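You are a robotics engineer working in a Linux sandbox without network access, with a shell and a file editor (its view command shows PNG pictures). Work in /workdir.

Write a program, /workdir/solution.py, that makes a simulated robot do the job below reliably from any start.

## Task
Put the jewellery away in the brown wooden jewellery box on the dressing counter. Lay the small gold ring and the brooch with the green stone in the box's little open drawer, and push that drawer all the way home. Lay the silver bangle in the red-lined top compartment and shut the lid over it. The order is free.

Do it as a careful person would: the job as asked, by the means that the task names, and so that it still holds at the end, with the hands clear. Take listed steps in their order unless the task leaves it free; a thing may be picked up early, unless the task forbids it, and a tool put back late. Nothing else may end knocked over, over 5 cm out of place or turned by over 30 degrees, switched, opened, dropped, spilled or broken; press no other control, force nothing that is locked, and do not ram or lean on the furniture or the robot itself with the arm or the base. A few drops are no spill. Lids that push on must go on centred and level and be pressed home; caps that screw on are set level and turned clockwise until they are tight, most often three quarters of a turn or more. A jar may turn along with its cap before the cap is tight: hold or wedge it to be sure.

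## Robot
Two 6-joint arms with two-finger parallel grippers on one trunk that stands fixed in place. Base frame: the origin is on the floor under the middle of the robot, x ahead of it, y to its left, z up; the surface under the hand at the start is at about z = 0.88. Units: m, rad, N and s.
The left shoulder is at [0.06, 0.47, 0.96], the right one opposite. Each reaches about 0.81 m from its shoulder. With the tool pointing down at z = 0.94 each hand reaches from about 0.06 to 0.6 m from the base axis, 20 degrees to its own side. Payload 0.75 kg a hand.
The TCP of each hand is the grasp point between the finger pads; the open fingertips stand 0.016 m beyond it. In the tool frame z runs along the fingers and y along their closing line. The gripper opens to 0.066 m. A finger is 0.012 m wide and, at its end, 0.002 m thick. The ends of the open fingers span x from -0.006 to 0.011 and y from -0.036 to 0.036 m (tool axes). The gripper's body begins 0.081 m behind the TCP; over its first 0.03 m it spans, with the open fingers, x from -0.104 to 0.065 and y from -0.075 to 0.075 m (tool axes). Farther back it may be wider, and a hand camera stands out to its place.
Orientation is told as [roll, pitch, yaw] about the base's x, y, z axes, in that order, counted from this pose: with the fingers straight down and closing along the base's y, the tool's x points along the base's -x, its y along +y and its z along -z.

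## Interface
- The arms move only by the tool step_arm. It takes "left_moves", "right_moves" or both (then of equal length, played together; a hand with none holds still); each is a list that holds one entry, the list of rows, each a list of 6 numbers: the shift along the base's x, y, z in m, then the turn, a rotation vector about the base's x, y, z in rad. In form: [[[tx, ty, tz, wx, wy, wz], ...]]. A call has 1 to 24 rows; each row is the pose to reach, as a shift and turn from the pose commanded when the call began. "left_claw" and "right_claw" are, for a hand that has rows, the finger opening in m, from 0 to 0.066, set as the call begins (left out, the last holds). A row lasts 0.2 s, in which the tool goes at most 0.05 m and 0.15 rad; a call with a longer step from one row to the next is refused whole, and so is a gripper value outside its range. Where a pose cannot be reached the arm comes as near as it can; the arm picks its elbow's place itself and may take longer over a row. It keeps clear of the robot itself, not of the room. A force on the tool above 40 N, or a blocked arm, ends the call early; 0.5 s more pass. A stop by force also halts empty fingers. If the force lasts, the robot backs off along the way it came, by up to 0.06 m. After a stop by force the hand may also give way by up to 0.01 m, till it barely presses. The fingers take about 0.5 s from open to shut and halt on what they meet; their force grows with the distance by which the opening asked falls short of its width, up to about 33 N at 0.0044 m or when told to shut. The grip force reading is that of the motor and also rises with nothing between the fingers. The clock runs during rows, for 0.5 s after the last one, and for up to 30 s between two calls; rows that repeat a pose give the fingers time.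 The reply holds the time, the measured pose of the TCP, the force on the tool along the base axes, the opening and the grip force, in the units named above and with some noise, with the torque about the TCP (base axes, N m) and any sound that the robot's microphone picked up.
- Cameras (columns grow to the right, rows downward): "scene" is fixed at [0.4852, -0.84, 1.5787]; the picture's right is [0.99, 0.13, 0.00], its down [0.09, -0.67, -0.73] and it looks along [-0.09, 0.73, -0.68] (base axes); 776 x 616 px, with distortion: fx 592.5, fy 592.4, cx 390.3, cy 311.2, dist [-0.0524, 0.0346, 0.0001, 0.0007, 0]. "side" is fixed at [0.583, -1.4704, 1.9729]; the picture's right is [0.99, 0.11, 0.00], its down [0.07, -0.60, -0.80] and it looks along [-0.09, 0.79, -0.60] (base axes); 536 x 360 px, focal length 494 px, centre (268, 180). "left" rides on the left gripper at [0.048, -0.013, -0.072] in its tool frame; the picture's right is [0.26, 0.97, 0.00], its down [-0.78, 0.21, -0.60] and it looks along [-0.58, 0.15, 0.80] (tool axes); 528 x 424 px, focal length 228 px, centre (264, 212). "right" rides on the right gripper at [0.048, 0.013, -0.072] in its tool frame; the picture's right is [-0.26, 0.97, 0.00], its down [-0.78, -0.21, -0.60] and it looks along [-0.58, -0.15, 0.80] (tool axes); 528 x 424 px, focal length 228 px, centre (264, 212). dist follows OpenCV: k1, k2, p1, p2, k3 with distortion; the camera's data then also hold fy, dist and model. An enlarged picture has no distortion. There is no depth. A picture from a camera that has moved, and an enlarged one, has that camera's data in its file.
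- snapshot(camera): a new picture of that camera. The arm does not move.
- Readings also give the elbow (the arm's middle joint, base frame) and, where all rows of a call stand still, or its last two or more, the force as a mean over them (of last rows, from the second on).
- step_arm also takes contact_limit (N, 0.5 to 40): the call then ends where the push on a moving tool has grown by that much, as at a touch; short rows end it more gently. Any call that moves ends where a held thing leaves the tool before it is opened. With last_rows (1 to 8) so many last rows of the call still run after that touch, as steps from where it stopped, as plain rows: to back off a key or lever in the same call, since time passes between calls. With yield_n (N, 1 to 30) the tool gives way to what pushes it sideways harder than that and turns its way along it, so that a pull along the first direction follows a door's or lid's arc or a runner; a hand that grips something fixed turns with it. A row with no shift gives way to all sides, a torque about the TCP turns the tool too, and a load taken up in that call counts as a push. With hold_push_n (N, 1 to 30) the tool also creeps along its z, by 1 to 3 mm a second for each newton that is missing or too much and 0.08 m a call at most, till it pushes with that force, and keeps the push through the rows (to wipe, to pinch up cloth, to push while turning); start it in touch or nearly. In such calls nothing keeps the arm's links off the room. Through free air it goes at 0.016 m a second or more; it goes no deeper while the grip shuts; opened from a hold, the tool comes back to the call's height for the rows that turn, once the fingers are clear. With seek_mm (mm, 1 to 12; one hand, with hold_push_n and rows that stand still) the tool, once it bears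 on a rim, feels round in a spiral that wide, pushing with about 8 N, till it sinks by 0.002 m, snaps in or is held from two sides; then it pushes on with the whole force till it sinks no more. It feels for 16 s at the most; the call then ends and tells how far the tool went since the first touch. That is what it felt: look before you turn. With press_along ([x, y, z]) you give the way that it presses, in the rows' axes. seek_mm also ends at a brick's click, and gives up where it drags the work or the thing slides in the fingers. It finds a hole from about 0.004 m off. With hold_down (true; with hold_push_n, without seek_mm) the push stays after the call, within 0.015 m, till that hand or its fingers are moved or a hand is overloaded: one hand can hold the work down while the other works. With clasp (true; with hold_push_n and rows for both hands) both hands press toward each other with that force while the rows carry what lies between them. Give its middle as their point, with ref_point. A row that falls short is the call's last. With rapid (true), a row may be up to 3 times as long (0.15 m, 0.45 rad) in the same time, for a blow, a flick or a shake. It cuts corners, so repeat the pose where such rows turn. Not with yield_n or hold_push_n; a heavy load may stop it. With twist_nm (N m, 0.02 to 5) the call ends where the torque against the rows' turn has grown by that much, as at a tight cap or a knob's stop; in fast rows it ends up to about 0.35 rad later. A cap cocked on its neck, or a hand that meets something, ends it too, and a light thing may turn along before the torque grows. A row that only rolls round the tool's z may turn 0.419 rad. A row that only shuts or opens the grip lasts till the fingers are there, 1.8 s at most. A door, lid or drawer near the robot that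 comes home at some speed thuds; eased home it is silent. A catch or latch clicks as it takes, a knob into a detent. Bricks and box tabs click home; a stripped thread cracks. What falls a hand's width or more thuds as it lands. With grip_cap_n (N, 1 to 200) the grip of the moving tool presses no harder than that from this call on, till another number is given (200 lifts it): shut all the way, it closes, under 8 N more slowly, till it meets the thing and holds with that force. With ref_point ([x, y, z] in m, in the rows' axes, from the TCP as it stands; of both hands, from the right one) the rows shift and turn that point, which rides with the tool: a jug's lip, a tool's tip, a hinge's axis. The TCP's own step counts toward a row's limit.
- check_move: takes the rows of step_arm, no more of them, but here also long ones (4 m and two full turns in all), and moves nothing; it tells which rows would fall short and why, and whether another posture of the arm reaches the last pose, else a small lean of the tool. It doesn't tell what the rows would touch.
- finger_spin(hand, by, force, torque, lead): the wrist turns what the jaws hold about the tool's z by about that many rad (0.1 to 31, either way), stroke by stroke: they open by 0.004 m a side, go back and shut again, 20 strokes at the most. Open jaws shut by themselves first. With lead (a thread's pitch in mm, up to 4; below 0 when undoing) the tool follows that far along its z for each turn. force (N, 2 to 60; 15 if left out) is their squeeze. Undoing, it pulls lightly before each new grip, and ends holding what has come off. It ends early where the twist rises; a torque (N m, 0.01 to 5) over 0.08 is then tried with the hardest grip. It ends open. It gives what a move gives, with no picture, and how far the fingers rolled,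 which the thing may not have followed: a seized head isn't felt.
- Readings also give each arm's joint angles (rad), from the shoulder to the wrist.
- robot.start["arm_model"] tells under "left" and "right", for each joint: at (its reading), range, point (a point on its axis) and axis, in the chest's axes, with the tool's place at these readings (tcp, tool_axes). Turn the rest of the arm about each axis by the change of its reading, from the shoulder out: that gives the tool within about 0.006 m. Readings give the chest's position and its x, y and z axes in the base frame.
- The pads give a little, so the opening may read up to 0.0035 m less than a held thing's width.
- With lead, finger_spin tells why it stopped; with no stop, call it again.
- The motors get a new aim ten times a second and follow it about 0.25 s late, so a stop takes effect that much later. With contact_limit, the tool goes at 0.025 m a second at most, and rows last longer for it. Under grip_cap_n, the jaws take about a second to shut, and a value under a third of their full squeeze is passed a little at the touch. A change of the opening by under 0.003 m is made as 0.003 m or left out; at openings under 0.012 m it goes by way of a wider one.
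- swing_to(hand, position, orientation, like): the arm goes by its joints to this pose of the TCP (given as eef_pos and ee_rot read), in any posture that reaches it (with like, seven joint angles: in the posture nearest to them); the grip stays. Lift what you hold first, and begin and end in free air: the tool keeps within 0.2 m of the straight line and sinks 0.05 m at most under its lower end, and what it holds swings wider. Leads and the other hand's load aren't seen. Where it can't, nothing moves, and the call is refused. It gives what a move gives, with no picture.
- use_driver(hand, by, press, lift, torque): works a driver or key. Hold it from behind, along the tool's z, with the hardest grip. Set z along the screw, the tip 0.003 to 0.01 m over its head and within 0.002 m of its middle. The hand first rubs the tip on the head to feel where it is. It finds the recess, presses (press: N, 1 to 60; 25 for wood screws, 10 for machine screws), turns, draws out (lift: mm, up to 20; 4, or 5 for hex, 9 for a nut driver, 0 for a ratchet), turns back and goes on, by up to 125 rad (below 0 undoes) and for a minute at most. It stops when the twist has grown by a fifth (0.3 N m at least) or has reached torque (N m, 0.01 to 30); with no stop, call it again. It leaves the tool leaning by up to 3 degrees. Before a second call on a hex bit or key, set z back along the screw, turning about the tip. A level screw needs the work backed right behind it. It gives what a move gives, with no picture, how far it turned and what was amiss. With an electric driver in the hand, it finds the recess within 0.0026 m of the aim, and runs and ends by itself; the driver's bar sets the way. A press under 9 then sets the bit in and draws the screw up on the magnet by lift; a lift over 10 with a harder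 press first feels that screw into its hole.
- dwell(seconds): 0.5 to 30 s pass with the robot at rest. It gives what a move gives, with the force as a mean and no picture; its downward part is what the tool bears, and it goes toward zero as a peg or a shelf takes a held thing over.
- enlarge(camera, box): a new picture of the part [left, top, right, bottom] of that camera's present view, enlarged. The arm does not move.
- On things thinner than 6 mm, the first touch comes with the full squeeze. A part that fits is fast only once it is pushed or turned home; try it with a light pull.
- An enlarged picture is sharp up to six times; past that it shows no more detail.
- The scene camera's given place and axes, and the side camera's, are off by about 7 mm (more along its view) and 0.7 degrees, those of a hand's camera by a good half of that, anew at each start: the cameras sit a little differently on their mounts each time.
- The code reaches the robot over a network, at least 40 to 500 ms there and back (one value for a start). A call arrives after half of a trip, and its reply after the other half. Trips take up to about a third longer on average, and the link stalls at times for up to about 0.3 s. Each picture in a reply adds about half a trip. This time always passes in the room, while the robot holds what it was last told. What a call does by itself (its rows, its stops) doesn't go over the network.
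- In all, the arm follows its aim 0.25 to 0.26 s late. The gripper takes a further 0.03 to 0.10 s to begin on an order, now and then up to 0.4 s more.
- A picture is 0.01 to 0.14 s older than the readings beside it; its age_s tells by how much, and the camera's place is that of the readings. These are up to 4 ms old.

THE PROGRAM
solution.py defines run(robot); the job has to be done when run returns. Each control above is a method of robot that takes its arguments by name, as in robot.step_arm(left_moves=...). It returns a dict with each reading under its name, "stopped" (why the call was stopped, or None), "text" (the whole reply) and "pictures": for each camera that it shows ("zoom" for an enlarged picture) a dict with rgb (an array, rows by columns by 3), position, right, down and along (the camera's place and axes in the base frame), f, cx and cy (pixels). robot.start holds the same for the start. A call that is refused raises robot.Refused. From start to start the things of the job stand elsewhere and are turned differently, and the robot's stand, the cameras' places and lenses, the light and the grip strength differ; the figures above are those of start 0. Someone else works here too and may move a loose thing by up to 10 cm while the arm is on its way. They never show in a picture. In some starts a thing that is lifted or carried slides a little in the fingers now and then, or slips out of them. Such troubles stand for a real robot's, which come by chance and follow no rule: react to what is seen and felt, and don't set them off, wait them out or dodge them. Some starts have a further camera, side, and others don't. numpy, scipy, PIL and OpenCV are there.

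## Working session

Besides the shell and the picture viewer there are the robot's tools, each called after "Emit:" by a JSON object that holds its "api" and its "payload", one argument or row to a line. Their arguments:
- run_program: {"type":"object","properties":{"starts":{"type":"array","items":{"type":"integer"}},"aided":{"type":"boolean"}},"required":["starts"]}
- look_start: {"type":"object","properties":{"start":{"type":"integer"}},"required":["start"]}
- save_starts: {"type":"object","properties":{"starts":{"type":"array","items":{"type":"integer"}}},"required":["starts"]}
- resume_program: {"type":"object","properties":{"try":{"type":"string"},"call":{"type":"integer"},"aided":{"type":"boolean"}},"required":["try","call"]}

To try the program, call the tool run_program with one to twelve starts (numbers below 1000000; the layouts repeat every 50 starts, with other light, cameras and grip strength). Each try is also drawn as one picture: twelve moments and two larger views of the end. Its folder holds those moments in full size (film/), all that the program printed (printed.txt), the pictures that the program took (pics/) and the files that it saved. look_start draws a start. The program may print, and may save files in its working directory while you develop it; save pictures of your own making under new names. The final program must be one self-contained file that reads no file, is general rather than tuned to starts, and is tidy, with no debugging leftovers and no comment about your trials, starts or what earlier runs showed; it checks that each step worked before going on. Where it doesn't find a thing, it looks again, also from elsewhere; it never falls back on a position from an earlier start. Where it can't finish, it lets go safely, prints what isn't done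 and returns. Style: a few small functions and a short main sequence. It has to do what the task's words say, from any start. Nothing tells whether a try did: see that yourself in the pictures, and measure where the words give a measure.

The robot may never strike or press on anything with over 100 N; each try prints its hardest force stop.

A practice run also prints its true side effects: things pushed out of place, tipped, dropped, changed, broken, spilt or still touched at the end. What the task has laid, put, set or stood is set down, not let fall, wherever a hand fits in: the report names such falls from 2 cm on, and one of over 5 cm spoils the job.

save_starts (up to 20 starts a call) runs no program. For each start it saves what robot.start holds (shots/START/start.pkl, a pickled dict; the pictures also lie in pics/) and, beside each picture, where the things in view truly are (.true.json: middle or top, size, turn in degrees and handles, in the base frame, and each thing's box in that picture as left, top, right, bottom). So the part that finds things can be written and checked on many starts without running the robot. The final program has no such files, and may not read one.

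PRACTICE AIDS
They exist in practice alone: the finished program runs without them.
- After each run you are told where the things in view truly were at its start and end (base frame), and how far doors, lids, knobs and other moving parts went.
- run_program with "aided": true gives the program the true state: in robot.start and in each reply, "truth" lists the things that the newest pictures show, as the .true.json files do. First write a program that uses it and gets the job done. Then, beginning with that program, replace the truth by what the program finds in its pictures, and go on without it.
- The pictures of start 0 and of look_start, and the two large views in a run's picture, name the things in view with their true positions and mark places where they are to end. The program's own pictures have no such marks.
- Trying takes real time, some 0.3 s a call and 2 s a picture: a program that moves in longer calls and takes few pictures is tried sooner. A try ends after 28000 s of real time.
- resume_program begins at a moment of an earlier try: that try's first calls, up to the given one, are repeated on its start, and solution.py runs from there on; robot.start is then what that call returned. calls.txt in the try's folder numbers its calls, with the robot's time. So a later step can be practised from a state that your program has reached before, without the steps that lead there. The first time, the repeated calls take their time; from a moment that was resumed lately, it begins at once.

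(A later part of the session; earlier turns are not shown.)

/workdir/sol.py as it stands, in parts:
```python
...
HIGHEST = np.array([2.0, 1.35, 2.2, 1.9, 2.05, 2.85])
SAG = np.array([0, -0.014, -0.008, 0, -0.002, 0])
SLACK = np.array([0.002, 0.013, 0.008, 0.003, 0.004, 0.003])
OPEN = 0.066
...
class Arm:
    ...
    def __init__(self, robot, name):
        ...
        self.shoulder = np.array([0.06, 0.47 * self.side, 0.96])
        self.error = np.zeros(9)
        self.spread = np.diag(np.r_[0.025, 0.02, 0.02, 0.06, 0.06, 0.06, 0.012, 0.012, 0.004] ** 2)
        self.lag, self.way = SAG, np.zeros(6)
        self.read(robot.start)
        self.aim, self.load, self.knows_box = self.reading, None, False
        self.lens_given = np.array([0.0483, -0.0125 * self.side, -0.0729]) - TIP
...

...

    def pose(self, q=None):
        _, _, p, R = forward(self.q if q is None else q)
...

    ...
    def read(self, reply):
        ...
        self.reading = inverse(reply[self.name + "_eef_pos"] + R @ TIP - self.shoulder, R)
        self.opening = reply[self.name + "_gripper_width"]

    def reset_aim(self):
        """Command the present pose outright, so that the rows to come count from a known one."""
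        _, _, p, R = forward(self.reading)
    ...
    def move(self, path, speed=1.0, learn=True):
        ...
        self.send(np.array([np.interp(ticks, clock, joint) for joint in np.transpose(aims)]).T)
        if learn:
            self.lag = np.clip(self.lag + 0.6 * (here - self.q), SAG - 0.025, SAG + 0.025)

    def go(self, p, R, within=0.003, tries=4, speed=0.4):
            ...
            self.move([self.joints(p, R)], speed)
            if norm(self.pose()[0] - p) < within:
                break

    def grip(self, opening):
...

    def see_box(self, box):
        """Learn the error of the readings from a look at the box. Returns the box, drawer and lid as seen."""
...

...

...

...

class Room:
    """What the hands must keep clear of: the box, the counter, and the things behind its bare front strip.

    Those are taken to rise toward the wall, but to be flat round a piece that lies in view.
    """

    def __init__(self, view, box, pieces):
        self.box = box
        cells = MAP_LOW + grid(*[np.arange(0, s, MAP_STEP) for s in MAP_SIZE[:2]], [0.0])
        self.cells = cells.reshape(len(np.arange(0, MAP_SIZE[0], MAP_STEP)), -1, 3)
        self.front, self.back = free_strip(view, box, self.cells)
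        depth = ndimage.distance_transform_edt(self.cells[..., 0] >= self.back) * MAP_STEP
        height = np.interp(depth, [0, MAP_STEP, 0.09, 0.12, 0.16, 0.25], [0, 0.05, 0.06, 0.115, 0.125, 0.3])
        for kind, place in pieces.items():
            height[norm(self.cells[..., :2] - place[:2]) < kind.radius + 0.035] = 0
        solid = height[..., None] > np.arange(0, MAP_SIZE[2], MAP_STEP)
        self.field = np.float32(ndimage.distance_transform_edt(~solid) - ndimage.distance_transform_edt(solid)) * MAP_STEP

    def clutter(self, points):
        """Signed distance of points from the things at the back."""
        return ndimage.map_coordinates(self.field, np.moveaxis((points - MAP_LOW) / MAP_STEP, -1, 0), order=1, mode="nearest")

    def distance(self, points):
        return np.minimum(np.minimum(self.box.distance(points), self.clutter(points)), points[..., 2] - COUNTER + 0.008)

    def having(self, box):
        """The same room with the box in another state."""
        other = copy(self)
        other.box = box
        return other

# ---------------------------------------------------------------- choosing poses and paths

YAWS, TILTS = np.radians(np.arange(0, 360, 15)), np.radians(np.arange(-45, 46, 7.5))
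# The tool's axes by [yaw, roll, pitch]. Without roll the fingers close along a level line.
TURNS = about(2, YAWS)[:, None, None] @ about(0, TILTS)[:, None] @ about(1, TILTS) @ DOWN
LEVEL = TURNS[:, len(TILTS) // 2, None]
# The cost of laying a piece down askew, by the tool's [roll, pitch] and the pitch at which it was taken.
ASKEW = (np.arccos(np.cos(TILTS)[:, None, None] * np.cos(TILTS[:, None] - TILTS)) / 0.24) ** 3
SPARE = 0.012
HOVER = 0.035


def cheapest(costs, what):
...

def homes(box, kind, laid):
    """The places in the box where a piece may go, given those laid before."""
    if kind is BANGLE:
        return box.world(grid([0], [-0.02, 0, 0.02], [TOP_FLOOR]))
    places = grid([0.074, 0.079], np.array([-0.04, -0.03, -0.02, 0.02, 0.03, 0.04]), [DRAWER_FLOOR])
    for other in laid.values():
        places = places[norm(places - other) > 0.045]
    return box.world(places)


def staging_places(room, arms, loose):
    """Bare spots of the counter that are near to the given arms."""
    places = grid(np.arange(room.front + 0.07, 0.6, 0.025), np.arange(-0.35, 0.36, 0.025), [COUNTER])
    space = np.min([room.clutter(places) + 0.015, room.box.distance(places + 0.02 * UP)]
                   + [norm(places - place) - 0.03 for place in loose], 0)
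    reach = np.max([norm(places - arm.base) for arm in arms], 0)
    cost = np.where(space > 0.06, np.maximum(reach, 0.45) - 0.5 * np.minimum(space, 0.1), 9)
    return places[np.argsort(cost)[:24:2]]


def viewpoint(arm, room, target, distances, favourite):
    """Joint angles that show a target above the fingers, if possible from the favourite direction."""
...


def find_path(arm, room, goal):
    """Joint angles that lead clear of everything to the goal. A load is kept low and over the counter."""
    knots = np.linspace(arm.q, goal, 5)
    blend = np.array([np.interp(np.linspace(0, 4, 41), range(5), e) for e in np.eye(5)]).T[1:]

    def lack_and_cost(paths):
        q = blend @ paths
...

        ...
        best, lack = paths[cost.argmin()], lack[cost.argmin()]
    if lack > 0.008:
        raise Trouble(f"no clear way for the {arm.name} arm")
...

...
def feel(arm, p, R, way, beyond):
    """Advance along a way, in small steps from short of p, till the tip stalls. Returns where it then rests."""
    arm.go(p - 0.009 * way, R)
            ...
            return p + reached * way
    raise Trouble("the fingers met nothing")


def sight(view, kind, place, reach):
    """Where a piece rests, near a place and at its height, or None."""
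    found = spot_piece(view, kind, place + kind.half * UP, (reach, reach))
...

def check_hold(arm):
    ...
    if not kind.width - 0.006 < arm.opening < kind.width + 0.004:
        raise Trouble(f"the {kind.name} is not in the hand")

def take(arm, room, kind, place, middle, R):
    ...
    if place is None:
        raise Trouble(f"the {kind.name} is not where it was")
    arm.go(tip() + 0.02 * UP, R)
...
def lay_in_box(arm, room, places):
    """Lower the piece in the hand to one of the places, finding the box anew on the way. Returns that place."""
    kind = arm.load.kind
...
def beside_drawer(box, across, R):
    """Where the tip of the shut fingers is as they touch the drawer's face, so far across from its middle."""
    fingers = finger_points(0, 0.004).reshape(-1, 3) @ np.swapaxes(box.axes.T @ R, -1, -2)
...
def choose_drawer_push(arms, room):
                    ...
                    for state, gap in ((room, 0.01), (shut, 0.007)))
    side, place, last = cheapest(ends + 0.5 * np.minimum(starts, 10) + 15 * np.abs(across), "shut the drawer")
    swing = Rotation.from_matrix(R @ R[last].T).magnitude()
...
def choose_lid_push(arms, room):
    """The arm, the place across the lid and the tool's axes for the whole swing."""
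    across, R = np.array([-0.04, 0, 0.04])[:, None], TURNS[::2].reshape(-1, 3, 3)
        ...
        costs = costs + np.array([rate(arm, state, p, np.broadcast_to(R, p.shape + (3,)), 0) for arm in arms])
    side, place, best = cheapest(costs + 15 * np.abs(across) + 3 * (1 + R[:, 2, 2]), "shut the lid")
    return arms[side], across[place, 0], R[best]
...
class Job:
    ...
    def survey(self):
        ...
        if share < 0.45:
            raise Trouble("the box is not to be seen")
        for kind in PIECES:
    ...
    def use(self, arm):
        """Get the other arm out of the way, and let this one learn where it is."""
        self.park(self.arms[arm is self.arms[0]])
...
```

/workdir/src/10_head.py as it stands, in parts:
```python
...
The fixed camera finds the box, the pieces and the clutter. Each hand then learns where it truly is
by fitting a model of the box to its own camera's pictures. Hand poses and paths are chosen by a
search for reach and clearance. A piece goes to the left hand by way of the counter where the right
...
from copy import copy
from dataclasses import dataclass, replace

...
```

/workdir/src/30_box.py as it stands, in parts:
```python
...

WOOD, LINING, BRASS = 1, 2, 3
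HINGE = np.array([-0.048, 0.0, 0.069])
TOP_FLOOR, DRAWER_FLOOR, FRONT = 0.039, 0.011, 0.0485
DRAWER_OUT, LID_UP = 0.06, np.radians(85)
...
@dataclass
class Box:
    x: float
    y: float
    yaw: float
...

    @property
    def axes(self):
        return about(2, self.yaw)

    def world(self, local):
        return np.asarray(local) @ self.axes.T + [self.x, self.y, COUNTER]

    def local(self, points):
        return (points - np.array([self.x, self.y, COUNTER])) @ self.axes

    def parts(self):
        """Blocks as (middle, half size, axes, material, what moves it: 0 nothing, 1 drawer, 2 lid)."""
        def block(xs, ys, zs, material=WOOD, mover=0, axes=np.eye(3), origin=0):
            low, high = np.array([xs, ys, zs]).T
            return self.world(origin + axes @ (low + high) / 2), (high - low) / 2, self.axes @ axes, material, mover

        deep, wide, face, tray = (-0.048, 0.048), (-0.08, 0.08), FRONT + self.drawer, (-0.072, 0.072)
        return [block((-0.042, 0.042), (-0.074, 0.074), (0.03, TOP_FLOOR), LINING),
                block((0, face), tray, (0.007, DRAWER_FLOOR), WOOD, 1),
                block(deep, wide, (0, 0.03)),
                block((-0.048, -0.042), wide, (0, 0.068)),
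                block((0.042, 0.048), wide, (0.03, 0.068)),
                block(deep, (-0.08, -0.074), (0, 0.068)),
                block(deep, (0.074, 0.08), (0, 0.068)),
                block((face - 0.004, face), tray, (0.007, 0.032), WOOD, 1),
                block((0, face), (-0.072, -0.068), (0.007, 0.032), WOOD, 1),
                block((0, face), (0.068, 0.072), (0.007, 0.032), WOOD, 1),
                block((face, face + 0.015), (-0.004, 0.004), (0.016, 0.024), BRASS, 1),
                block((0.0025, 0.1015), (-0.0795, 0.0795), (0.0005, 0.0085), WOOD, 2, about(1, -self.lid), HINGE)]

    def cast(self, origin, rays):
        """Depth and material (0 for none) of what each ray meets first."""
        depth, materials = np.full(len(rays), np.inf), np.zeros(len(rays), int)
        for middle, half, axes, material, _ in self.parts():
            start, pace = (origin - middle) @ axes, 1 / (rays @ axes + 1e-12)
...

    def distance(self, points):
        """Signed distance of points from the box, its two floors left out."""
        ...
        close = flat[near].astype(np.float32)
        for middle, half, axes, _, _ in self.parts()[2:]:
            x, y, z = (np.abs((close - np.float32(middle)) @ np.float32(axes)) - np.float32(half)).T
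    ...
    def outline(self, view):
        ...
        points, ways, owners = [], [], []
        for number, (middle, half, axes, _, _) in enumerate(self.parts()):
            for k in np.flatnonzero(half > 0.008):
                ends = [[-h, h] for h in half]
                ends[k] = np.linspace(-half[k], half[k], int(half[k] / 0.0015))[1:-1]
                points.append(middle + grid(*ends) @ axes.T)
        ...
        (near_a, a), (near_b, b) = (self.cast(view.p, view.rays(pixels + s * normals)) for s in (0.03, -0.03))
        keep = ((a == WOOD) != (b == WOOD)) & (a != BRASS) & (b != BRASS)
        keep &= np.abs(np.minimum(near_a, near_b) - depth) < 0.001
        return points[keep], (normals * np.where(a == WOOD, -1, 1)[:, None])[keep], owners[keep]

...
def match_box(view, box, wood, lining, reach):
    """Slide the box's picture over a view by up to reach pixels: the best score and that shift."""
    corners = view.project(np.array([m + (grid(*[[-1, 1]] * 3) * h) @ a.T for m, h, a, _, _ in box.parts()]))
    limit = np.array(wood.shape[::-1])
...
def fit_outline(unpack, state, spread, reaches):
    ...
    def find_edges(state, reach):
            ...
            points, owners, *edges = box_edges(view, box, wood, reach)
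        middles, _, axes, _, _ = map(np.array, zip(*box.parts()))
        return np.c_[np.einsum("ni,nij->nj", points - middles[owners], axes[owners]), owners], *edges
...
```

```bash
cd /workdir; cp -r src src_v1; python - <<'E'
import re
def sub(f,a,b):
    s=open(f).read();assert s.count(a)==1,(f,a,s.count(a));open(f,'w').write(s.replace(a,b))
f='src/30_box.py'
sub(f,'WOOD, LINING, BRASS = 1, 2, 3','WOOD, LINING = 1, 2')
sub(f,'TOP_FLOOR, DRAWER_FLOOR, FRONT = 0.039, 0.011, 0.0485','DRAWER_FLOOR, TOP_FLOOR, LID_TOP, FRONT = 0.011, 0.039, 0.0775, 0.0485')
sub(f,'''class Box:
    x: float''','''class Box:
    """Where the box stands, how far its drawer is out and how far its lid is up."""
    x: float''')
s=open(f).read();a=s.index('    def parts(self):');b=s.index('    def cast(self')
s=s[:a]+'''    def parts(self):
        """Blocks as (middle, half size, axes, material): the two floors, the walls, the drawer, its knob, the lid."""
        def block(xs, ys, zs, material=WOOD, axes=np.eye(3), origin=0):
            low, high = np.array([xs, ys, zs]).T
            return self.world(origin + axes @ (low + high) / 2), (high - low) / 2, self.axes @ axes, material

        deep, wide, face, tray = (-0.048, 0.048), (-0.08, 0.08), FRONT + self.drawer, (-0.072, 0.072)
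        return [block((-0.042, 0.042), (-0.074, 0.074), (0.03, TOP_FLOOR), LINING),
                block((0, face), tray, (0.007, DRAWER_FLOOR)),
                block(deep, wide, (0, 0.03)),
                block((-0.048, -0.042), wide, (0, 0.068)),
                block((0.042, 0.048), wide, (0.03, 0.068)),
                block(deep, (-0.08, -0.074), (0, 0.068)),
                block(deep, (0.074, 0.08), (0, 0.068)),
                block((face - 0.004, face), tray, (0.007, 0.032)),
                block((0, face), (-0.072, -0.068), (0.007, 0.032)),
                block((0, face), (0.068, 0.072), (0.007, 0.032)),
                block((face, face + 0.015), (-0.004, 0.004), (0.016, 0.024)),
                block((0.0025, 0.1015), (-0.0795, 0.0795), (0.0005, 0.0085), WOOD, about(1, -self.lid), HINGE)]

'''+s[b:]
s=s.replace('axes, material, _ in self.parts()','axes, material in self.parts()').replace('axes, _, _ in self.parts()[2:]','axes, _ in self.parts()[2:]').replace('(middle, half, axes, _, _) in enumerate','(middle, half, axes, _) in enumerate').replace('m, h, a, _, _ in box.parts()','m, h, a, _ in box.parts()').replace('middles, _, axes, _, _ = map','middles, _, axes, _ = map')
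open(f,'w').write(s)
sub(f,'np.flatnonzero(half > 0.008)','np.flatnonzero(half > 0.0035)')
sub(f,'int(half[k] / 0.0015))[1:-1]','max(int(half[k] / 0.0015), 7))[1:-1]')
sub(f,'''        keep = ((a == WOOD) != (b == WOOD)) & (a != BRASS) & (b != BRASS)
        keep &= np.abs(np.minimum(near_a, near_b) - depth) < 0.001
''','''        keep = ((a == WOOD) != (b == WOOD)) & (np.abs(np.minimum(near_a, near_b) - depth) < 0.001)
''')
sub(f,'''    def distance(self, points):''','''    def height_under(self, point):
        """The height over the counter of the topmost surface at a place."""
        return max(0.3 - self.cast(np.r_[point[:2], COUNTER + 0.3], -UP[None])[0][0], 0.0)

    def distance(self, points):''')
sub(f,'''    def world(self, local):''','''    @property
    def state(self):
        return np.array(astuple(self))

    def within_stops(self):
        return replace(self, drawer=np.clip(self.drawer, 0, DRAWER_OUT), lid=np.clip(self.lid, 0, LID_UP))

    def world(self, local):''')
sub(f,'np.r_[box.x, box.y, box.yaw, box.drawer, box.lid, 0, 0, 0, 0]','np.r_[box.state, 0, 0, 0, 0]')
sub(f,'    return Box(*state[:5]), share','    return Box(*state[:5]).within_stops(), share')
sub('src/10_head.py','import dataclass, replace','import astuple, dataclass, replace')

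f='src/50_arm.py'
sub(f,'''SAG = np.array([0, -0.014, -0.008, 0, -0.002, 0])
SLACK = np.array([0.002, 0.013, 0.008, 0.003, 0.004, 0.003])''','''# A joint rests short of its aim by its sag, and by its slack against the way it last went.
SAG = np.array([0, -0.021, -0.0055, 0, -0.0015, 0])
SLACK = np.array([0.002, 0.0175, 0.008, 0.0025, 0.003, 0.003])''')
sub(f,'self.aim, self.load, self.knows_box = self.reading, None, False','self.aim, self.load, self.other, self.knows_box = self.reading, None, None, False')
sub(f,'''        self.opening = reply[self.name + "_gripper_width"]
''','''        self.opening = reply[self.name + "_gripper_width"]
        moment = np.cross(reply[self.name + "_eef_pos"] - self.shoulder, reply[self.name + "_contact_force"])
        self.lifting_torque = -(moment + reply[self.name + "_torque"]) @ about(2, self.reading[0])[:, 1]
''')
sub(f,'''        if learn:
            self.lag = np.clip(self.lag + 0.6 * (here - self.q), SAG - 0.025, SAG + 0.025)
''','''        if norm(self.pose()[0] - self.pose(here)[0]) > 0.03:
            self.reset_aim()
            raise Trouble(f"the {self.name} arm fell short")
        if learn:
            self.lag = np.clip(self.lag + 0.5 * (here - self.q), SAG - 0.025, SAG + 0.025)
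''')
sub(f,'''            if norm(self.pose()[0] - p) < within:
                break
''','''            if norm((self.pose()[0] - p) * [1, 1, 0.6]) < within:
                break

    def lift(self, height):
        p, R = self.pose()
        self.move([np.clip(self.joints(p + height * UP, R), LOWEST - 0.1, HIGHEST + 0.1)], 0.4, learn=False)
''')
s=open(f).read();a=s.index('    def see_box(self')
s=s[:a]+'''    def see_box(self, view, guesses):
        """Fit the best of some guesses of the box to a view, and learn the error of the readings from it.

        Where none fits well, the box may have been shifted, or its lid may have fallen shut.
        """
        def unpack(state):
            return Box(*state[9:]), self.place_view(view, state[:9])

        def fit(box, play, reaches):
            spread = np.diag(np.r_[np.full(6, 0.004), np.full(3, 0.0015), play] ** 2)
            spread[:9, :9] += self.spread
            return fit_outline(unpack, np.r_[self.error, box.state], spread, reaches)

        near = NARROWING if self.knows_box else (80,) + NARROWING
        fits = [fit(box, [0.002, 0.002, 0.02, 0.004, 0.02], near) for box in guesses]
        if max(share for _, _, share in fits) < 0.7:
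            for box in guesses + [replace(guesses[0], lid=0.0)]:
                state, spread, share = fit(box, [0.03, 0.03, 0.15, 0.01, 0.1], (80,) + NARROWING)
                fits.append((state, spread, share - 0.12))
        state, spread, share = max(fits, key=lambda fit: fit[2])
        if share < 0.4:
            raise Trouble(f"the {self.name} hand does not see the box where it was")
        self.error, self.spread, self.knows_box = state[:9], spread[:9, :9], True
        return Box(*state[9:]).within_stops()
'''
open(f,'w').write(s)

f='src/60_room.py'
s=open(f).read();a=s.index('class Room:')
s=s[:a]+'''class Room:
    """What a hand must keep clear of: the box, the counter, the things behind its bare front strip, the other arm.

    Those things are taken to rise toward the wall, but to be flat round a piece that lies in view.
    """

    def __init__(self, view, box):
        self.box, self.balls = box, []
        cells = MAP_LOW + grid(*[np.arange(0, s, MAP_STEP) for s in MAP_SIZE[:2]], [0.0])
        self.cells = cells.reshape(len(np.arange(0, MAP_SIZE[0], MAP_STEP)), -1, 3)
        self.front, back = free_strip(view, box, self.cells)
        depth = ndimage.distance_transform_edt(self.cells[..., 0] >= back) * MAP_STEP
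        self.height = np.interp(depth, [0, MAP_STEP, 0.09, 0.12, 0.16, 0.25], [0, 0.05, 0.06, 0.115, 0.125, 0.3])
        self.flatten({})

    def flatten(self, pieces):
        for kind, place in pieces.items():
            self.height[norm(self.cells[..., :2] - place[:2]) < kind.radius + 0.035] = 0
        solid = self.height[..., None] > np.arange(0, MAP_SIZE[2], MAP_STEP)
        self.field = np.float32(ndimage.distance_transform_edt(~solid) - ndimage.distance_transform_edt(solid)) * MAP_STEP

    def clutter(self, points):
        """Signed distance of points from the things at the back."""
        return ndimage.map_coordinates(self.field, np.moveaxis((points - MAP_LOW) / MAP_STEP, -1, 0), order=1, mode="nearest")

    def distance(self, points):
        least = np.minimum(np.minimum(self.box.distance(points), self.clutter(points)), points[..., 2] - COUNTER + 0.008)
        for middle, radius in self.balls:
            least = np.minimum(least, norm(points - middle) - radius)
        return least

    def having(self, box):
        """The same room with the box in another state."""
        other = copy(self)
        other.box = box
        return other

    def shared_with(self, arm, postures):
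        """The same room with an arm in it, standing in any of the postures."""
        other = copy(self)
        points, radii = arm.balls(postures, arm.opening, 0.04)
        other.balls = [ball for row in points for ball in zip(row, radii + 0.01)]
        return other
'''
open(f,'w').write(s)

f='src/70_plan.py'
s=open(f).read();a=s.index('def homes(');b=s.index('def staging_places')
s=s[:a]+'''def homes(box, kind, laid):
    """The places in the box where a piece may go, given those laid before."""
    if kind is BANGLE:
        return box.world(grid([0], [-0.02, 0, 0.02], [TOP_FLOOR]))
    places = grid(0.046 + box.drawer / 2 + np.array([0, 0.004]), [-0.04, -0.03, -0.02, 0.02, 0.03, 0.04], [DRAWER_FLOOR])
    for other in laid.values():
        places = places[norm(places - other) > 0.045]
    return box.world(places)


def is_home(box, kind, place):
    x, y, z = box.local(place)
    if kind is BANGLE:
        return abs(z - TOP_FLOOR) < 0.005 and abs(x) < 0.01 and abs(y) < 0.042
    return abs(z - DRAWER_FLOOR) < 0.005 and x < FRONT + box.drawer - kind.radius and abs(y) < 0.072 - kind.radius


'''+s[b:]
open(f,'w').write(s)
sub(f,'''def viewpoint(arm''','''def choose_grip(arms, room, kind, place, view, places, loose):
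    """How to take a piece so that it can be laid on one of the places, if need be by way of the counter.

    Returns the arm, the grip point, the tool's axes, and the spot where it is to be handed on or None.
    """
    rough = snags(view, kind, place, LEVEL[:, 0, 0, :, 1])
    rough = np.array([np.roll(rough, len(YAWS) // 2), rough])
    rough = rough if kind.offset else rough.max(0)
    taking = np.array([rate_taking(arm, room, kind, place[None])[0] + rough[..., None] for arm in arms])
    laying = np.array([rate_laying(arm, room, kind, places) for arm in arms])
    spots, onward = [None], laying[None]
    if (taking.min(2) + laying).min() > taking.min() + RELAY_COST:
        spots += list(staging_places(room, arms, loose))
        there = np.array([rate_taking(arm, room, kind, np.array(spots[1:])).min(2) for arm in arms]).swapaxes(0, 1)
        onward = np.r_[onward, there + (there + laying).min((1, 2, 3), keepdims=True) + RELAY_COST]
    spot, which, side, yaw, pitch = cheapest(taking + onward[:, :, :, None], f"take the {kind.name}")
    return arms[which], grip_points(kind)[side], LEVEL[yaw, 0, pitch], spots[spot]


def choose_laying(arm, room, places):
    """The best of the places for the piece in the hand, the tool's axes there, and how far askew it comes down."""
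    load = arm.load
    askew = np.arccos(np.clip(TURNS[..., 2, :] @ load.axes[:, 2], -1, 1))
    R, askew = TURNS[askew < 0.6], askew[askew < 0.6]
    p = resting_tip(load.kind, places[:, None], R, load.middle)
    cost = rate(arm, room, p, np.broadcast_to(R, p.shape + (3,)), load.kind.width + SPARE) + (askew / 0.24) ** 3
    place, best = cheapest(cost + 0.1 * norm(arm.joints(p, R) - arm.q), f"lay the {load.kind.name} down")
    return places[place], R[best], askew[best]


def viewpoint(arm''')
sub(f,'HOVER = 0.035\n','HOVER = 0.035\nRELAY_COST = 4\n')
sub(f,'''    knots = np.linspace(arm.q, goal, 5)
''','''    knots = np.linspace(arm.q, goal, 5)
    if not arm.other.parked:
        room = room.shared_with(arm.other, arm.other.q[None])
''')
sub(f,'''    if lack > 0.008:''','''    if lack > max(0.008, 0.003 + lack_and_cost(knots[[[0] * 5, [-1] * 5]])[0].max()):''')
f='src/50_arm.py'
sub(f,'''    def pose(self, q=None):''','''    @property
    def parked(self):
        return norm(self.q - self.rest) < 0.3

    def pose(self, q=None):''')
sub(f,'''        self.error = np.zeros(9)
''','''        self.rest = np.array([0.9 * self.side, -0.35, 1.6, 0, 1.75, 0])
        self.error = np.zeros(9)
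''')
E
cat > src/80_steps.py <<'E'

# ---------------------------------------------------------------- handling the pieces

def travel(arm, room, q):
    arm.move(find_path(arm, room, q), 0.7 if arm.load else 1.0, learn=False)


def feel(arm, p, R, way, beyond):
    """Advance along a way, in small steps from short of p, till the tip stalls. Returns where it then rests."""
    arm.go(p - 0.01 * way, R)
    for depth in np.arange(-0.007, beyond, 0.003):
        before = (arm.pose()[0] - p) @ way
        arm.move([arm.joints(p + depth * way, R)], learn=False)
        reached = (arm.pose()[0] - p) @ way
        bears = way[2] < 0 and arm.lifting_torque > 4.5 and depth - reached > 0.0015
        if reached - before < 0.0015 and (bears or depth - reached > 0.006):
            return p + reached * way
    raise Trouble("the fingers met nothing")


def touch_down(arm, p, R):
    """Lower the tip to the surface near p and leave it there without pressing. Returns where that is."""
    p = feel(arm, p, R, -UP, 0.018)
    arm.move([arm.q], learn=False)
    return p


def sight(view, kind, place, reach):
    """Where a piece rests, near a place and at its height, or None."""
    found = spot_piece(view, kind, place + kind.half * UP, (reach, reach))
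    found = [spot for score, spot in found if score > 0.25 and norm((spot - place)[:2]) < reach]
    return found[0] - kind.half * UP if found else None


def check_hold(arm):
    kind = arm.load.kind
    if not kind.width - 0.006 < arm.opening < kind.width + 0.004:
        raise Trouble(f"the {kind.name} is not in the hand")


def take(arm, room, kind, place, middle, R):
    """Pick a piece up from about a place. The hand follows it by sight all the way down, and feels for the surface."""
    def tip():
        return resting_tip(kind, place, R, middle)

    def follow():
        seen = sight(arm.look(), kind, place, 0.018)
        if seen is None:
            raise Trouble(f"the {kind.name} is not where it was")
        return seen

    arm.grip(kind.width + SPARE)
    travel(arm, room, arm.joints(tip() + HOVER * UP, R))
    place = follow()
    for _ in range(4):
        arm.go(tip() + 0.016 * UP, R, 0.002)
        before, place = place, follow()
        if norm(place - before) > 0.004:
            continue
        place = place + touch_down(arm, tip(), R) - tip()
        seen = sight(arm.look(), kind, place, 0.018)
        place = place if seen is None else seen
        off = np.abs((tip() - arm.pose()[0]) @ R)
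        if off[0] < 0.003 and off[1] < 0.0045:
            break
        arm.lift(0.016)
    else:
        raise Trouble(f"the fingers do not get round the {kind.name}")
    p, R_now = arm.pose()
    arm.grip(0.0)
    arm.load = Load(kind, np.r_[0, middle[1], 0] + (place + kind.half * UP - p) @ R_now * [1, 0, 1], R_now.T)
    check_hold(arm)
    arm.lift(HOVER)
    check_hold(arm)


def check_load(arm, view):
    """See how the piece sits in the fingers, in case it has slid."""
    check_hold(arm)
    load = arm.load
    own = replace(view, p=(arm.lens - load.middle) @ load.axes, R=load.axes.T @ arm.lens_axes)
    seen = sight(own, load.kind, -load.kind.half * UP, 0.012)
    if seen is not None:
        load.middle = load.middle + load.axes @ (seen * [1, 1, 0]) * [1, 0, 1]


def let_go(arm):
    width, arm.load = arm.load.kind.width, None
    arm.grip(width + SPARE)
    arm.lift(HOVER + 0.02)
    arm.grip(OPEN)


def set_on_counter(arm, room, places):
    """Set the piece in the hand down on one of the places. Returns that place."""
    place, R, askew = choose_laying(arm, room, places)
    p = resting_tip(arm.load.kind, place, R, arm.load.middle, askew)
    travel(arm, room, arm.joints(p + HOVER * UP, R))
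    check_hold(arm)
    touch_down(arm, p, R)
    let_go(arm)
    return place


def lay_in_box(arm, room, places):
    """Lower the piece in the hand to one of the places, finding the box anew on the way. Returns that place."""
    place, R, askew = choose_laying(arm, room, places)
    local = room.box.local(place)

    def tip():
        return resting_tip(arm.load.kind, room.box.world(local), R, arm.load.middle, askew)

    travel(arm, room, arm.joints(tip() + (HOVER + 0.025) * UP, R))
    for height in (HOVER + 0.005, 0.018):
        view = arm.look()
        check_load(arm, view)
        room.box = arm.see_box(view, [room.box])
        arm.go(tip() + height * UP, R, 0.0015)
    arm.go(tip() + 0.005 * UP, R, 0.0025, 2)
    check_hold(arm)
    let_go(arm)
    return room.box.world(local)


# ---------------------------------------------------------------- shutting the box

STRADDLE = 0.042


def astride_lid(box, angle, across, R):
    """Where the tip is when the lid's edge, at that angle, leans on the end of the front finger."""
    edge = box.world(HINGE + np.stack(np.broadcast_arrays(0.1015 * np.cos(angle), across, 0.1015 * np.sin(angle)), -1))
    forth = R[..., 1] * np.sign(R[..., 1] @ box.axes[:, 0])[..., None]
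    return edge + 0.012 * R[..., 2] - STRADDLE / 2 * forth


def choose_lid_hold(arms, room):
    """The arm, the place across the lid and the tool's axes for the whole swing."""
    box, across = room.box, np.array([-0.05, 0, 0.05])[:, None]
    lean, side, pitch = grid(np.radians([15, 22, 30, 37]), [-np.pi / 2, np.pi / 2], TILTS).T
    R = box.axes @ about(1, lean) @ about(2, side) @ about(1, pitch) @ DOWN
    costs = 15 * np.abs(across) + (pitch / 0.6) ** 2 + ((lean - 0.45) / 0.2) ** 2
    for angle in np.linspace(box.lid, 0.25, 3):
        p = astride_lid(box, angle, across, R)
        costs = costs + np.array([rate(arm, room.having(replace(box, lid=0)), p, np.broadcast_to(R, p.shape + (3,)), STRADDLE)
                                  for arm in arms])
    which, place, best = cheapest(costs, "shut the lid")
    return arms[which], across[place, 0], R[best]


def lower_lid(arm, room, across, R):
    """Swing the lid down between the fingers: the rear one pushes it, and the front one keeps it from falling."""
    box = room.box
    start = astride_lid(box, box.lid - 0.13, across, R)
    arm.grip(STRADDLE)
    travel(arm, room, arm.joints(start - 0.045 * R[:, 2], R))
    arm.go(start - 0.03 * R[:, 2], R)
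    arm.go(start, R, tries=2)
    path = [astride_lid(box, angle, across, R) for angle in np.linspace(box.lid - 0.13, 0.17, 12)]
    arm.move([arm.joints(p, R) for p in path], 0.15, learn=False)
    arm.move([arm.joints(path[-1] + 0.014 * box.axes[:, 0], R)], 0.03, learn=False)
    room.box = replace(box, lid=0.0)
    arm.lift(HOVER)


def beside_drawer(box, across, R):
    """Where the tip of the shut fingers is as they touch the drawer's face, so far across from its middle."""
    fingers = finger_points(0, 0.004).reshape(-1, 3) @ np.swapaxes(box.axes.T @ R, -1, -2)
    out = -np.where(fingers[..., 2] < 0.013, fingers[..., 0], 0).min(-1)
    return box.world(np.stack(np.broadcast_arrays(FRONT + box.drawer + out, across, 0.021), -1))


def choose_drawer_push(arm, room):
    """The cost, the place across the drawer's face, and the tool's axes at the start and at the end of the push."""
    across, R = np.array([-0.055, -0.025, 0.025, 0.055])[:, None], TURNS.reshape(-1, 3, 3)
    shut, out = room.having(replace(room.box, drawer=0)), room.box.axes[:, 0]
    starts, ends = (rate(arm, state, beside_drawer(state.box, across, R) + 0.009 * out,
                         np.broadcast_to(R, (len(across),) + R.shape), 0) for state in (room, shut))
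    costs = ends + 0.5 * np.minimum(starts, 10) + 15 * np.abs(across)
    place, last = np.unravel_index(costs.argmin(), costs.shape)
    first = (starts[place] + (Rotation.from_matrix(R @ R[last].T).magnitude() / 0.4) ** 2).argmin()
    return ends[place, last] + starts[place, first], (across[place, 0], R[first], R[last])


def drawer_path(arm, box, across, first, last):
    """Joint angles that push the drawer from where it stands to nearly home."""
    shares = np.linspace(0, max(1 - 0.008 / max(box.drawer, 1e-3), 0), 7)
    turns = turn(shares[:, None] * Rotation.from_matrix(last @ first.T).as_rotvec()) @ first
    return np.array([arm.joints(beside_drawer(replace(box, drawer=(1 - share) * box.drawer), across, R), R)
                     for share, R in zip(shares, turns)])


def choose_hold_down(arm, room, across):
    """The cost, the point on the shut lid and the tool's axes for holding the box down, in line with the push."""
    spots = grid([-0.028, 0, 0.028], np.linspace(-0.06, 0.06, 5), [LID_TOP])
    toward = np.arctan2(*(room.box.world(0 * UP) - arm.base)[1::-1])
    yaw, lean, spin = grid(toward + np.radians([-40, -20, 0, 20, 40]), np.radians(np.arange(0, 76, 12.5)), YAWS[::3]).T
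    R = about(2, yaw) @ about(1, -lean) @ about(2, spin) @ DOWN
    p = room.box.world(spots)[:, None] + 0.005 * np.sin(lean)[:, None] * UP
    costs = rate(arm, room, p + 0.01 * UP, np.broadcast_to(R, p.shape + (3,)), 0) + 0.5 * lean ** 2
    costs += 20 * np.abs(spots[:, 1:2] - across) + 15 * norm(spots[:, :2])[:, None]
    spot, best = np.unravel_index(costs.argmin(), costs.shape)
    return costs.min(), (p[spot, best], R[best])


def choose_shutting(arms, room):
    """The arm that pushes the drawer, how it does that, and how the other one holds the box."""
    options = []
    for arm in arms:
        cost, push = choose_drawer_push(arm, room)
        shared = room.shared_with(arm, drawer_path(arm, room.box, *push)[[0, -1]])
        more, hold = choose_hold_down(arm.other, shared, push[0]) if np.isfinite(cost) else (0, None)
        options.append((cost + more, arm, push, hold))
    return options[cheapest(np.array([option[0] for option in options]), "shut the drawer")[0]][1:]


def hold_down(arm, room, p, R):
    """Press the lid home with the shut fingers and keep pressing, so that the box cannot slide."""
    arm.grip(0.0)
    travel(arm, room, arm.joints(p + HOVER * UP, R))
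    rest = feel(arm, p, R, -UP, 0.02)
    arm.move([arm.joints(rest - 0.006 * UP, R)], learn=False)


def push_drawer(arm, room, across, first, last):
    def start():
        return beside_drawer(room.box, across, first) + 0.008 * room.box.axes[:, 0]

    arm.grip(0.0)
    travel(arm, room, arm.joints(start() + (HOVER + 0.01) * UP, first))
    room.box = arm.see_box(arm.look(), [room.box])
    arm.go(start() + 0.02 * UP, first)
    arm.go(start(), first)
    arm.move(drawer_path(arm, room.box, across, first, last), 0.15, learn=False)
    room.box = replace(room.box, drawer=0.0)
    home, out = beside_drawer(room.box, across, last), room.box.axes[:, 0]
    feel(arm, home, last, -out, 0.018)
    arm.move([arm.joints(home + 0.015 * out + z * UP, last) for z in (0, HOVER)], 0.4, learn=False)
E
cat > src/90_main.py <<'E'


# ---------------------------------------------------------------- the job

PIECES = (BANGLE, BROOCH, RING)
SURE = {BANGLE: 0.42, BROOCH: 0.2, RING: 0.45}


def search(view, box, kind, around, taken):
    """Where a piece lies near a point, on the counter or in or on the box, away from the places taken; or None."""
    found = []
    for height in (0.002, DRAWER_FLOOR, LID_TOP if box.lid < 0.1 else TOP_FLOOR):
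        if height < 0.005 or box.distance(around) < 0.1:
            for score, spot in spot_piece(view, kind, np.r_[around[:2], COUNTER + height + kind.half], (0.13, 0.13)):
                rests = abs(box.height_under(spot) - height) < 0.004 and (height > 0.005 or box.distance(spot) > kind.radius - 0.004)
                if rests and score > SURE[kind] and all(norm(spot - other) > 0.02 for other in taken):
                    found.append((score, spot - kind.half * UP))
    return max(found, key=lambda pair: pair[0])[1] if found else None


class Job:
    """What is known: the room, where the loose pieces were last seen, and where in the box the others lie."""

    def __init__(self, robot):
        self.robot, self.arms = robot, [Arm(robot, "right"), Arm(robot, "left")]
        self.arms[0].other, self.arms[1].other = self.arms[::-1]
        self.room, self.loose, self.laid = None, {}, {}

    def park(self, arm):
        if not arm.parked:
            arm.move(find_path(arm, self.room, arm.rest) if self.room else [arm.rest], learn=False)

    def fixed_view(self):
        for arm in self.arms:
            self.park(arm)
        return make_view(self.robot.snapshot(camera="scene")["pictures"]["scene"])

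    def survey(self):
        """Find the box, and at first the clutter, with the fixed camera."""
        view = self.fixed_view()
        like = self.room.box if self.room else Box(0, 0, 0)
        box, share = fit_box(view, search_box(view, like))
        for other in (replace(like, lid=0.0), replace(like, lid=LID_UP), replace(like, drawer=0.03)):
            if share < 0.75:
                box, share = max((box, share), fit_box(view, search_box(view, other)), key=lambda fit: fit[1])
        if share < 0.45:
            raise Trouble("the box is not to be seen")
        self.room = self.room.having(box) if self.room else Room(view, box)

    def inspect_box(self, arm, guesses=()):
        box = self.room.box
        arm.grip(OPEN)
        travel(arm, self.room, viewpoint(arm, self.room, box.world([0.03, 0, 0.04]), (0.26, 0.33, 0.4), box.axes @ [0.2, 0, 0.98]))
        view = arm.look()
        self.room.box = arm.see_box(view, [box, *guesses])
        return arm.place_view(view, arm.error)

    def use(self, arm):
        """Get the other arm out of the way, and let this one learn where it is."""
        self.park(arm.other)
        if not arm.knows_box:
            self.inspect_box(arm)

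    def leads(self, kind):
        """Places worth a close look for a piece: where it was, what the fixed camera takes for jewellery, the rest."""
        if kind in self.loose:
            yield self.loose[kind]
        view, middle = self.fixed_view(), np.array([0.47, 0, COUNTER + 0.007])
        found = [pair for other in PIECES if other not in self.laid
                 for pair in spot_piece(view, other, middle, (0.25, 0.65), 0.0015)[:3]]
        yield from (spot for _, spot in sorted(found, key=lambda pair: -pair[0]))
        yield self.room.box.world([0, 0, 0])
        yield from grid(self.room.front + np.array([0.12, 0.28]), [-0.4, -0.2, 0, 0.2, 0.4], [COUNTER])

    def look_at(self, place):
        arm = min(self.arms, key=lambda arm: norm(arm.base - place) + 0.15 * arm.parked)
        self.use(arm)
        if norm(self.room.box.local(place)[:2] - [0.03, 0]) < 0.09:
            return self.inspect_box(arm)
        toward = (arm.base - place) * [0.5, 0.5, 0] + UP
        arm.grip(OPEN)
        travel(arm, self.room, viewpoint(arm, self.room, place, (0.2, 0.26, 0.34), toward / norm(toward)))
        return arm.look()

    def find(self, kind):
        """Look with a hand till a piece is seen, noting the others that lie about. Returns that view."""
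        visited = []
        for lead in self.leads(kind):
            if all(norm(lead - other) > 0.08 for other in visited[1:]):
                visited.append(lead)
                view, box = self.look_at(lead), self.room.box
                seen = {other: search(view, box, other, lead, [box.world(p) for p in self.laid.values()])
                        for other in PIECES if other not in self.laid}
                seen = {other: place for other, place in seen.items() if place is not None}
                self.loose.update(seen)
                if kind in seen:
                    self.room.flatten(seen)
                    return view
        raise Trouble(f"the {kind.name} is not to be seen")

    def stow(self, kind):
        """Bring a piece into the box, by way of the counter if need be, and see it lying there."""
        for _ in range(4):
            view, room = self.find(kind), self.room
            if is_home(room.box, kind, self.loose[kind]):
                self.laid[kind] = room.box.local(self.loose.pop(kind))
                return
            others = [place for other, place in self.loose.items() if other is not kind]
            arm, middle, R, spot = choose_grip(self.arms, room, kind, self.loose[kind], view, homes(room.box, kind, self.laid), others)
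            self.use(arm)
            take(arm, room, kind, self.loose[kind], middle, R)
            if spot is None:
                self.loose[kind] = lay_in_box(arm, room, homes(room.box, kind, self.laid))
            else:
                self.loose[kind] = set_on_counter(arm, room, spot[None])
        raise Trouble(f"the {kind.name} does not get into the box")

    def shut_lid(self):
        if self.room.box.lid > 0.35:
            arm, *how = choose_lid_hold(self.arms, self.room)
            self.use(arm)
            lower_lid(arm, self.room, *how)
            self.inspect_box(arm, [replace(self.room.box, lid=angle) for angle in (0.3, LID_UP)])
        if self.room.box.lid > 0.35:
            raise Trouble("the lid is still open")

    def shut_drawer(self):
        """One hand pushes the drawer while the other holds the box down by its lid."""
        for arm in sorted(self.arms, key=lambda arm: arm.parked):
            self.use(arm)
        arm, push, hold = choose_shutting(self.arms, self.room)
        self.park(arm)
        hold_down(arm.other, self.room, *hold)
        push_drawer(arm, self.room, *push)
        arm.other.lift(HOVER)
        self.use(arm)
        self.inspect_box(arm, [replace(self.room.box, drawer=out) for out in (0.012, 0.03, DRAWER_OUT)])
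        if self.room.box.drawer > 0.003 or self.room.box.lid > 0.07:
            raise Trouble("the drawer or the lid is not home")

    def back_off(self):
        """Raise the hands, and set down on the counter what one of them still holds."""
        for arm in self.arms:
            if not arm.parked:
                arm.lift(HOVER)
            if arm.load and arm.opening > 0.003:
                kind, arm.load.kind = arm.load.kind, replace(arm.load.kind, width=arm.opening + 0.001)
                self.loose[kind] = set_on_counter(arm, self.room, staging_places(self.room, [arm], self.loose.values()))
            arm.load = None

    def attempt(self, step):
        """Do a step, after a trouble again from a fresh look. Tells whether it was done."""
        for number in range(6):
            try:
                if number:
                    self.back_off()
                if number or not self.room:
                    self.survey()
                step()
                return True
            except (Trouble, self.robot.Refused) as trouble:
                print(f"Trouble: {trouble}.")
        return False

    def withdraw(self):
        self.back_off()
        for arm in self.arms:
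            self.park(arm)


def run(robot):
    job = Job(robot)
    steps = {f"lay the {kind.name} in the box": partial(job.stow, kind) for kind in PIECES}
    steps.update({"shut the lid": job.shut_lid, "shut the drawer": job.shut_drawer})
    for arm in job.arms:
        arm.reset_aim()
    for name in list(steps):
        if not job.attempt(steps[name]):
            break
        del steps[name]
    job.withdraw()
    print("Not done: " + "; ".join(steps) + "." if steps else "The jewellery is put away.")
E
sed -i 's/^from dataclasses import astuple, dataclass, replace/&\nfrom functools import partial/' src/10_head.py; sh build.sh
cat > t11.py <<'E'
from sol import *
import sol
from t4 import load
import time,sys
np.set_printoptions(precision=2,suppress=True,linewidth=190)
class R_: pass
def world(s):
    d,T=load(s);r=R_();r.start=d
    arms=[Arm(r,h) for h in('right','left')];arms[0].other,arms[1].other=arms[::-1]
    for a in arms: a.reading=a.rest.copy()
    t=T['jewel box'];box=Box(*t['top'][:2],np.radians(t['yaw']-90))
    pieces={k:np.array(T[k.name]['centre'])*[1,1,0]+[0,0,.884] for k in(RING,BROOCH,BANGLE)}
    rx=T['ring']['centre'][0];ry=T['ring']['centre'][1]
    def fs(view,box,cells):
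        y=cells[0,:,1];return rx-.325,np.where(abs(y-ry-.425)<.045,rx-.052,rx-.055)
    sol.free_strip=fs
    room=Room(None,box);room.flatten(pieces)
    return arms,room,pieces
def ang(R):
    y,p,x=Rotation.from_matrix(R@DOWN).as_euler('ZXY',degrees=True);return '(%.0f %.0f %.0f)'%(y,p,x)
if __name__=='__main__':
 C=[];ch=sol.cheapest
 def c2(c,w): C.append(round(float(c.min()),1));return ch(c,w)
 sol.cheapest=c2
 for s in range(int(sys.argv[1]),int(sys.argv[2])):
    arms,room,pieces=world(s);t=time.time();C.clear()
    try:
        a,ac,R=choose_lid_hold(arms,room);o=['lid',a.name[0],ac,ang(R)]
        room.box.lid=0;a,push,hold=choose_shutting(arms,room)
        o+=['push',a.name[0],push[0],ang(push[1]),ang(push[2]),'hold',room.box.local(hold[0])[:2]*1e3,'lean %.0f'%np.degrees(np.arccos(-hold[1][2,2])),'bend %.2f'%a.other.joints(*hold)[2]]
    except Trouble as e: o=[e]
    print(s,C,*o,round(time.time()-t),flush=True)
E
(python t11.py 0 20 > o1.txt & python t11.py 20 40 > o2.txt; wait); cat o1.txt o2.txt
```

```text
0 [1.1, 0.6] lid l 0.0 (-46 30 -22) push r -0.025 (0 15 -45) (0 15 -45) hold [0. 0.] lean 25 bend 1.03 7
1 [0.2, 0.5] lid l 0.0 (-107 30 0) push r 0.025 (180 -45 38) (180 -45 38) hold [0. 0.] lean 0 bend 1.40 7
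2 [0.2, 0.7] lid l 0.0 (-64 30 0) push r 0.025 (15 38 -45) (15 38 -45) hold [0. 0.] lean 0 bend 1.39 5
3 [0.2, 0.5] lid l 0.0 (-33 30 0) push r -0.025 (0 22 -45) (0 22 -45) hold [0. 0.] lean 13 bend 1.54 9
4 [0.2, 0.9] lid l 0.0 (10 -30 0) push l -0.025 (75 22 45) (75 22 45) hold [0. 0.] lean 50 bend 0.95 7
5 [0.9, 2.7] lid r 0.0 (-90 -30 22) push r -0.055 (180 0 7) (180 -8 -30) hold [0. 0.] lean 50 bend 1.35 8
6 [0.9, 0.9] lid l 0.0 (-61 30 -22) push l -0.025 (-0 -7 -45) (-0 -7 -45) hold [0. 0.] lean 50 bend 1.30 9
7 [0.3, 0.9] lid l 0.0 (-74 -22 0) push l 0.025 (-165 0 -30) (-165 0 -30) hold [0. 0.] lean 50 bend 0.93 5
8 [0.2, 0.7] lid l 0.0 (-100 30 0) push l -0.025 (-0 0 -45) (-0 0 -45) hold [0. 0.] lean 38 bend 1.18 9
9 [0.2, 0.5] lid l 0.0 (-56 30 0) push r 0.025 (90 -45 -30) (90 -45 -30) hold [0. 0.] lean 0 bend 1.27 6
10 [0.4, 0.9] lid l 0.0 (96 30 8) push l 0.025 (180 0 -22) (180 0 -30) hold [0. 0.] lean 50 bend 1.05 6
11 [0.6, 0.9] lid l 0.0 (-45 -30 -15) push l 0.025 (-135 0 -30) (-135 0 -30) hold [0. 0.] lean 50 bend 1.28 6
12 [1.2, 1.4] lid l 0.0 (-62 -30 -30) push l 0.055 (-60 -23 -22) (-60 -23 -22) hold [-0. 30.] lean 25 bend 0.96 7
13 [1.0, 0.5] lid l 0.0 (154 30 22) push l -0.025 (-0 -45 0) (-0 -45 0) hold [0. 0.] lean 12 bend 1.17 8
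14 [0.6, 0.9] lid r 0.0 (-60 30 8) push l -0.025 (-0 -7 -45) (-0 -7 -45) hold [0. 0.] lean 50 bend 1.46 7
15 [0.2, 0.5] lid l 0.0 (0 -30 0) push l -0.025 (0 -37 15) (0 -37 15) hold [0. 0.] lean 12 bend 0.90 7
16 [1.7, 0.5] lid l 0.0 (176 37 23) push l -0.025 (-0 -45 0) (-0 -45 0) hold [0. 0.] lean 12 bend 1.18 7
17 [1.8, 0.6] lid r 0.0 (-164 -30 38) push r -0.025 (0 30 15) (0 30 15) hold [0. 0.] lean 25 bend 1.60 11
18 [0.2, 0.6] lid l 0.0 (-95 30 0) push r -0.025 (15 38 -45) (15 38 -45) hold [  0. -30.] lean 12 bend 1.69 5
19 [0.8, 2.1] lid l 0.0 (77 22 7) push l 0.025 (165 -7 0) (165 0 -30) hold [-28.  -0.] lean 50 bend 0.80 4
20 [0.2, 0.5] lid l 0.0 (-69 30 0) push r 0.025 (-0 38 -38) (-0 38 -38) hold [0. 0.] lean 0 bend 1.21 5
21 [0.2, 0.7] lid l 0.0 (20 -30 0) push l -0.025 (90 45 38) (90 45 38) hold [0. 0.] lean 25 bend 0.96 9
22 [0.2, 0.9] lid l 0.0 (-58 -30 0) push l -0.025 (-150 0 -30) (-150 0 -30) hold [  0. -30.] lean 50 bend 0.90 4
23 [0.2, 0.9] lid l 0.0 (-23 -30 0) push l -0.025 (0 -37 15) (0 -37 15) hold [0. 0.] lean 50 bend 0.88 4
24 [1.2, 0.5] lid r 0.0 (57 30 -30) push r -0.025 (15 45 8) (15 45 8) hold [0. 0.] lean 0 bend 1.18 12
25 [0.2, 0.5] lid l 0.0 (-54 30 0) push r -0.025 (-0 38 -38) (-0 38 -38) hold [0. 0.] lean 0 bend 1.40 9
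26 [0.2, 0.5] lid r 0.0 (100 -30 0) push l -0.025 (-0 -30 -38) (-0 -30 -38) hold [0. 0.] lean 12 bend 1.18 8
27 [0.2, 0.6] lid l 0.0 (69 -30 0) push r 0.025 (0 22 -45) (0 22 -45) hold [0. 0.] lean 25 bend 1.46 7
28 [0.2, 1.1] lid l 0.0 (-73 -30 0) push l -0.025 (-165 0 -30) (-165 0 -30) hold [-28. -30.] lean 50 bend 0.89 3
29 [0.2, 0.9] lid l 0.0 (-128 30 0) push r 0.055 (60 -22 -45) (60 -22 -45) hold [ 0. 30.] lean 0 bend 1.28 7
30 [0.2, 0.9] lid l 0.0 (24 -30 0) push l -0.025 (105 45 37) (105 45 37) hold [0. 0.] lean 50 bend 0.94 7
31 [0.9, 2.1] lid l 0.0 (78 22 15) push r -0.055 (165 -30 7) (135 -45 -30) hold [ -0. -30.] lean 25 bend 1.62 5
32 [1.7, 1.5] lid l 0.0 (57 15 0) push r -0.055 (-150 -15 38) (-150 -15 45) hold [  0. -30.] lean 0 bend 1.42 4
33 [0.6, 0.5] lid l 0.0 (153 -22 8) push r -0.025 (0 22 -45) (0 22 -45) hold [0. 0.] lean 12 bend 1.39 8
34 [0.2, 0.6] lid l 0.0 (-86 30 0) push r -0.025 (-0 30 -45) (-0 30 -45) hold [  0. -30.] lean 12 bend 1.28 7
35 [2.3, 0.5] lid l 0.0 (-159 -22 45) push r -0.025 (-0 38 0) (-0 38 0) hold [0. 0.] lean 12 bend 1.22 5
36 [0.2, 0.9] lid l 0.0 (-68 -30 0) push l 0.025 (-165 0 -30) (-165 0 -30) hold [0. 0.] lean 50 bend 0.97 5
37 [0.2, 0.5] lid l 0.0 (-53 30 0) push r -0.025 (-0 30 -38) (-0 30 -38) hold [0. 0.] lean 12 bend 1.59 7
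38 [0.8, 0.6] lid l 0.0 (-169 30 15) push l -0.025 (-0 -45 8) (-0 -45 8) hold [0. 0.] lean 25 bend 0.99 9
39 [1.4, 0.5] lid r 0.0 (-151 -30 30) push r -0.025 (-0 38 7) (-0 38 7) hold [0. 0.] lean 12 bend 1.37 9
```

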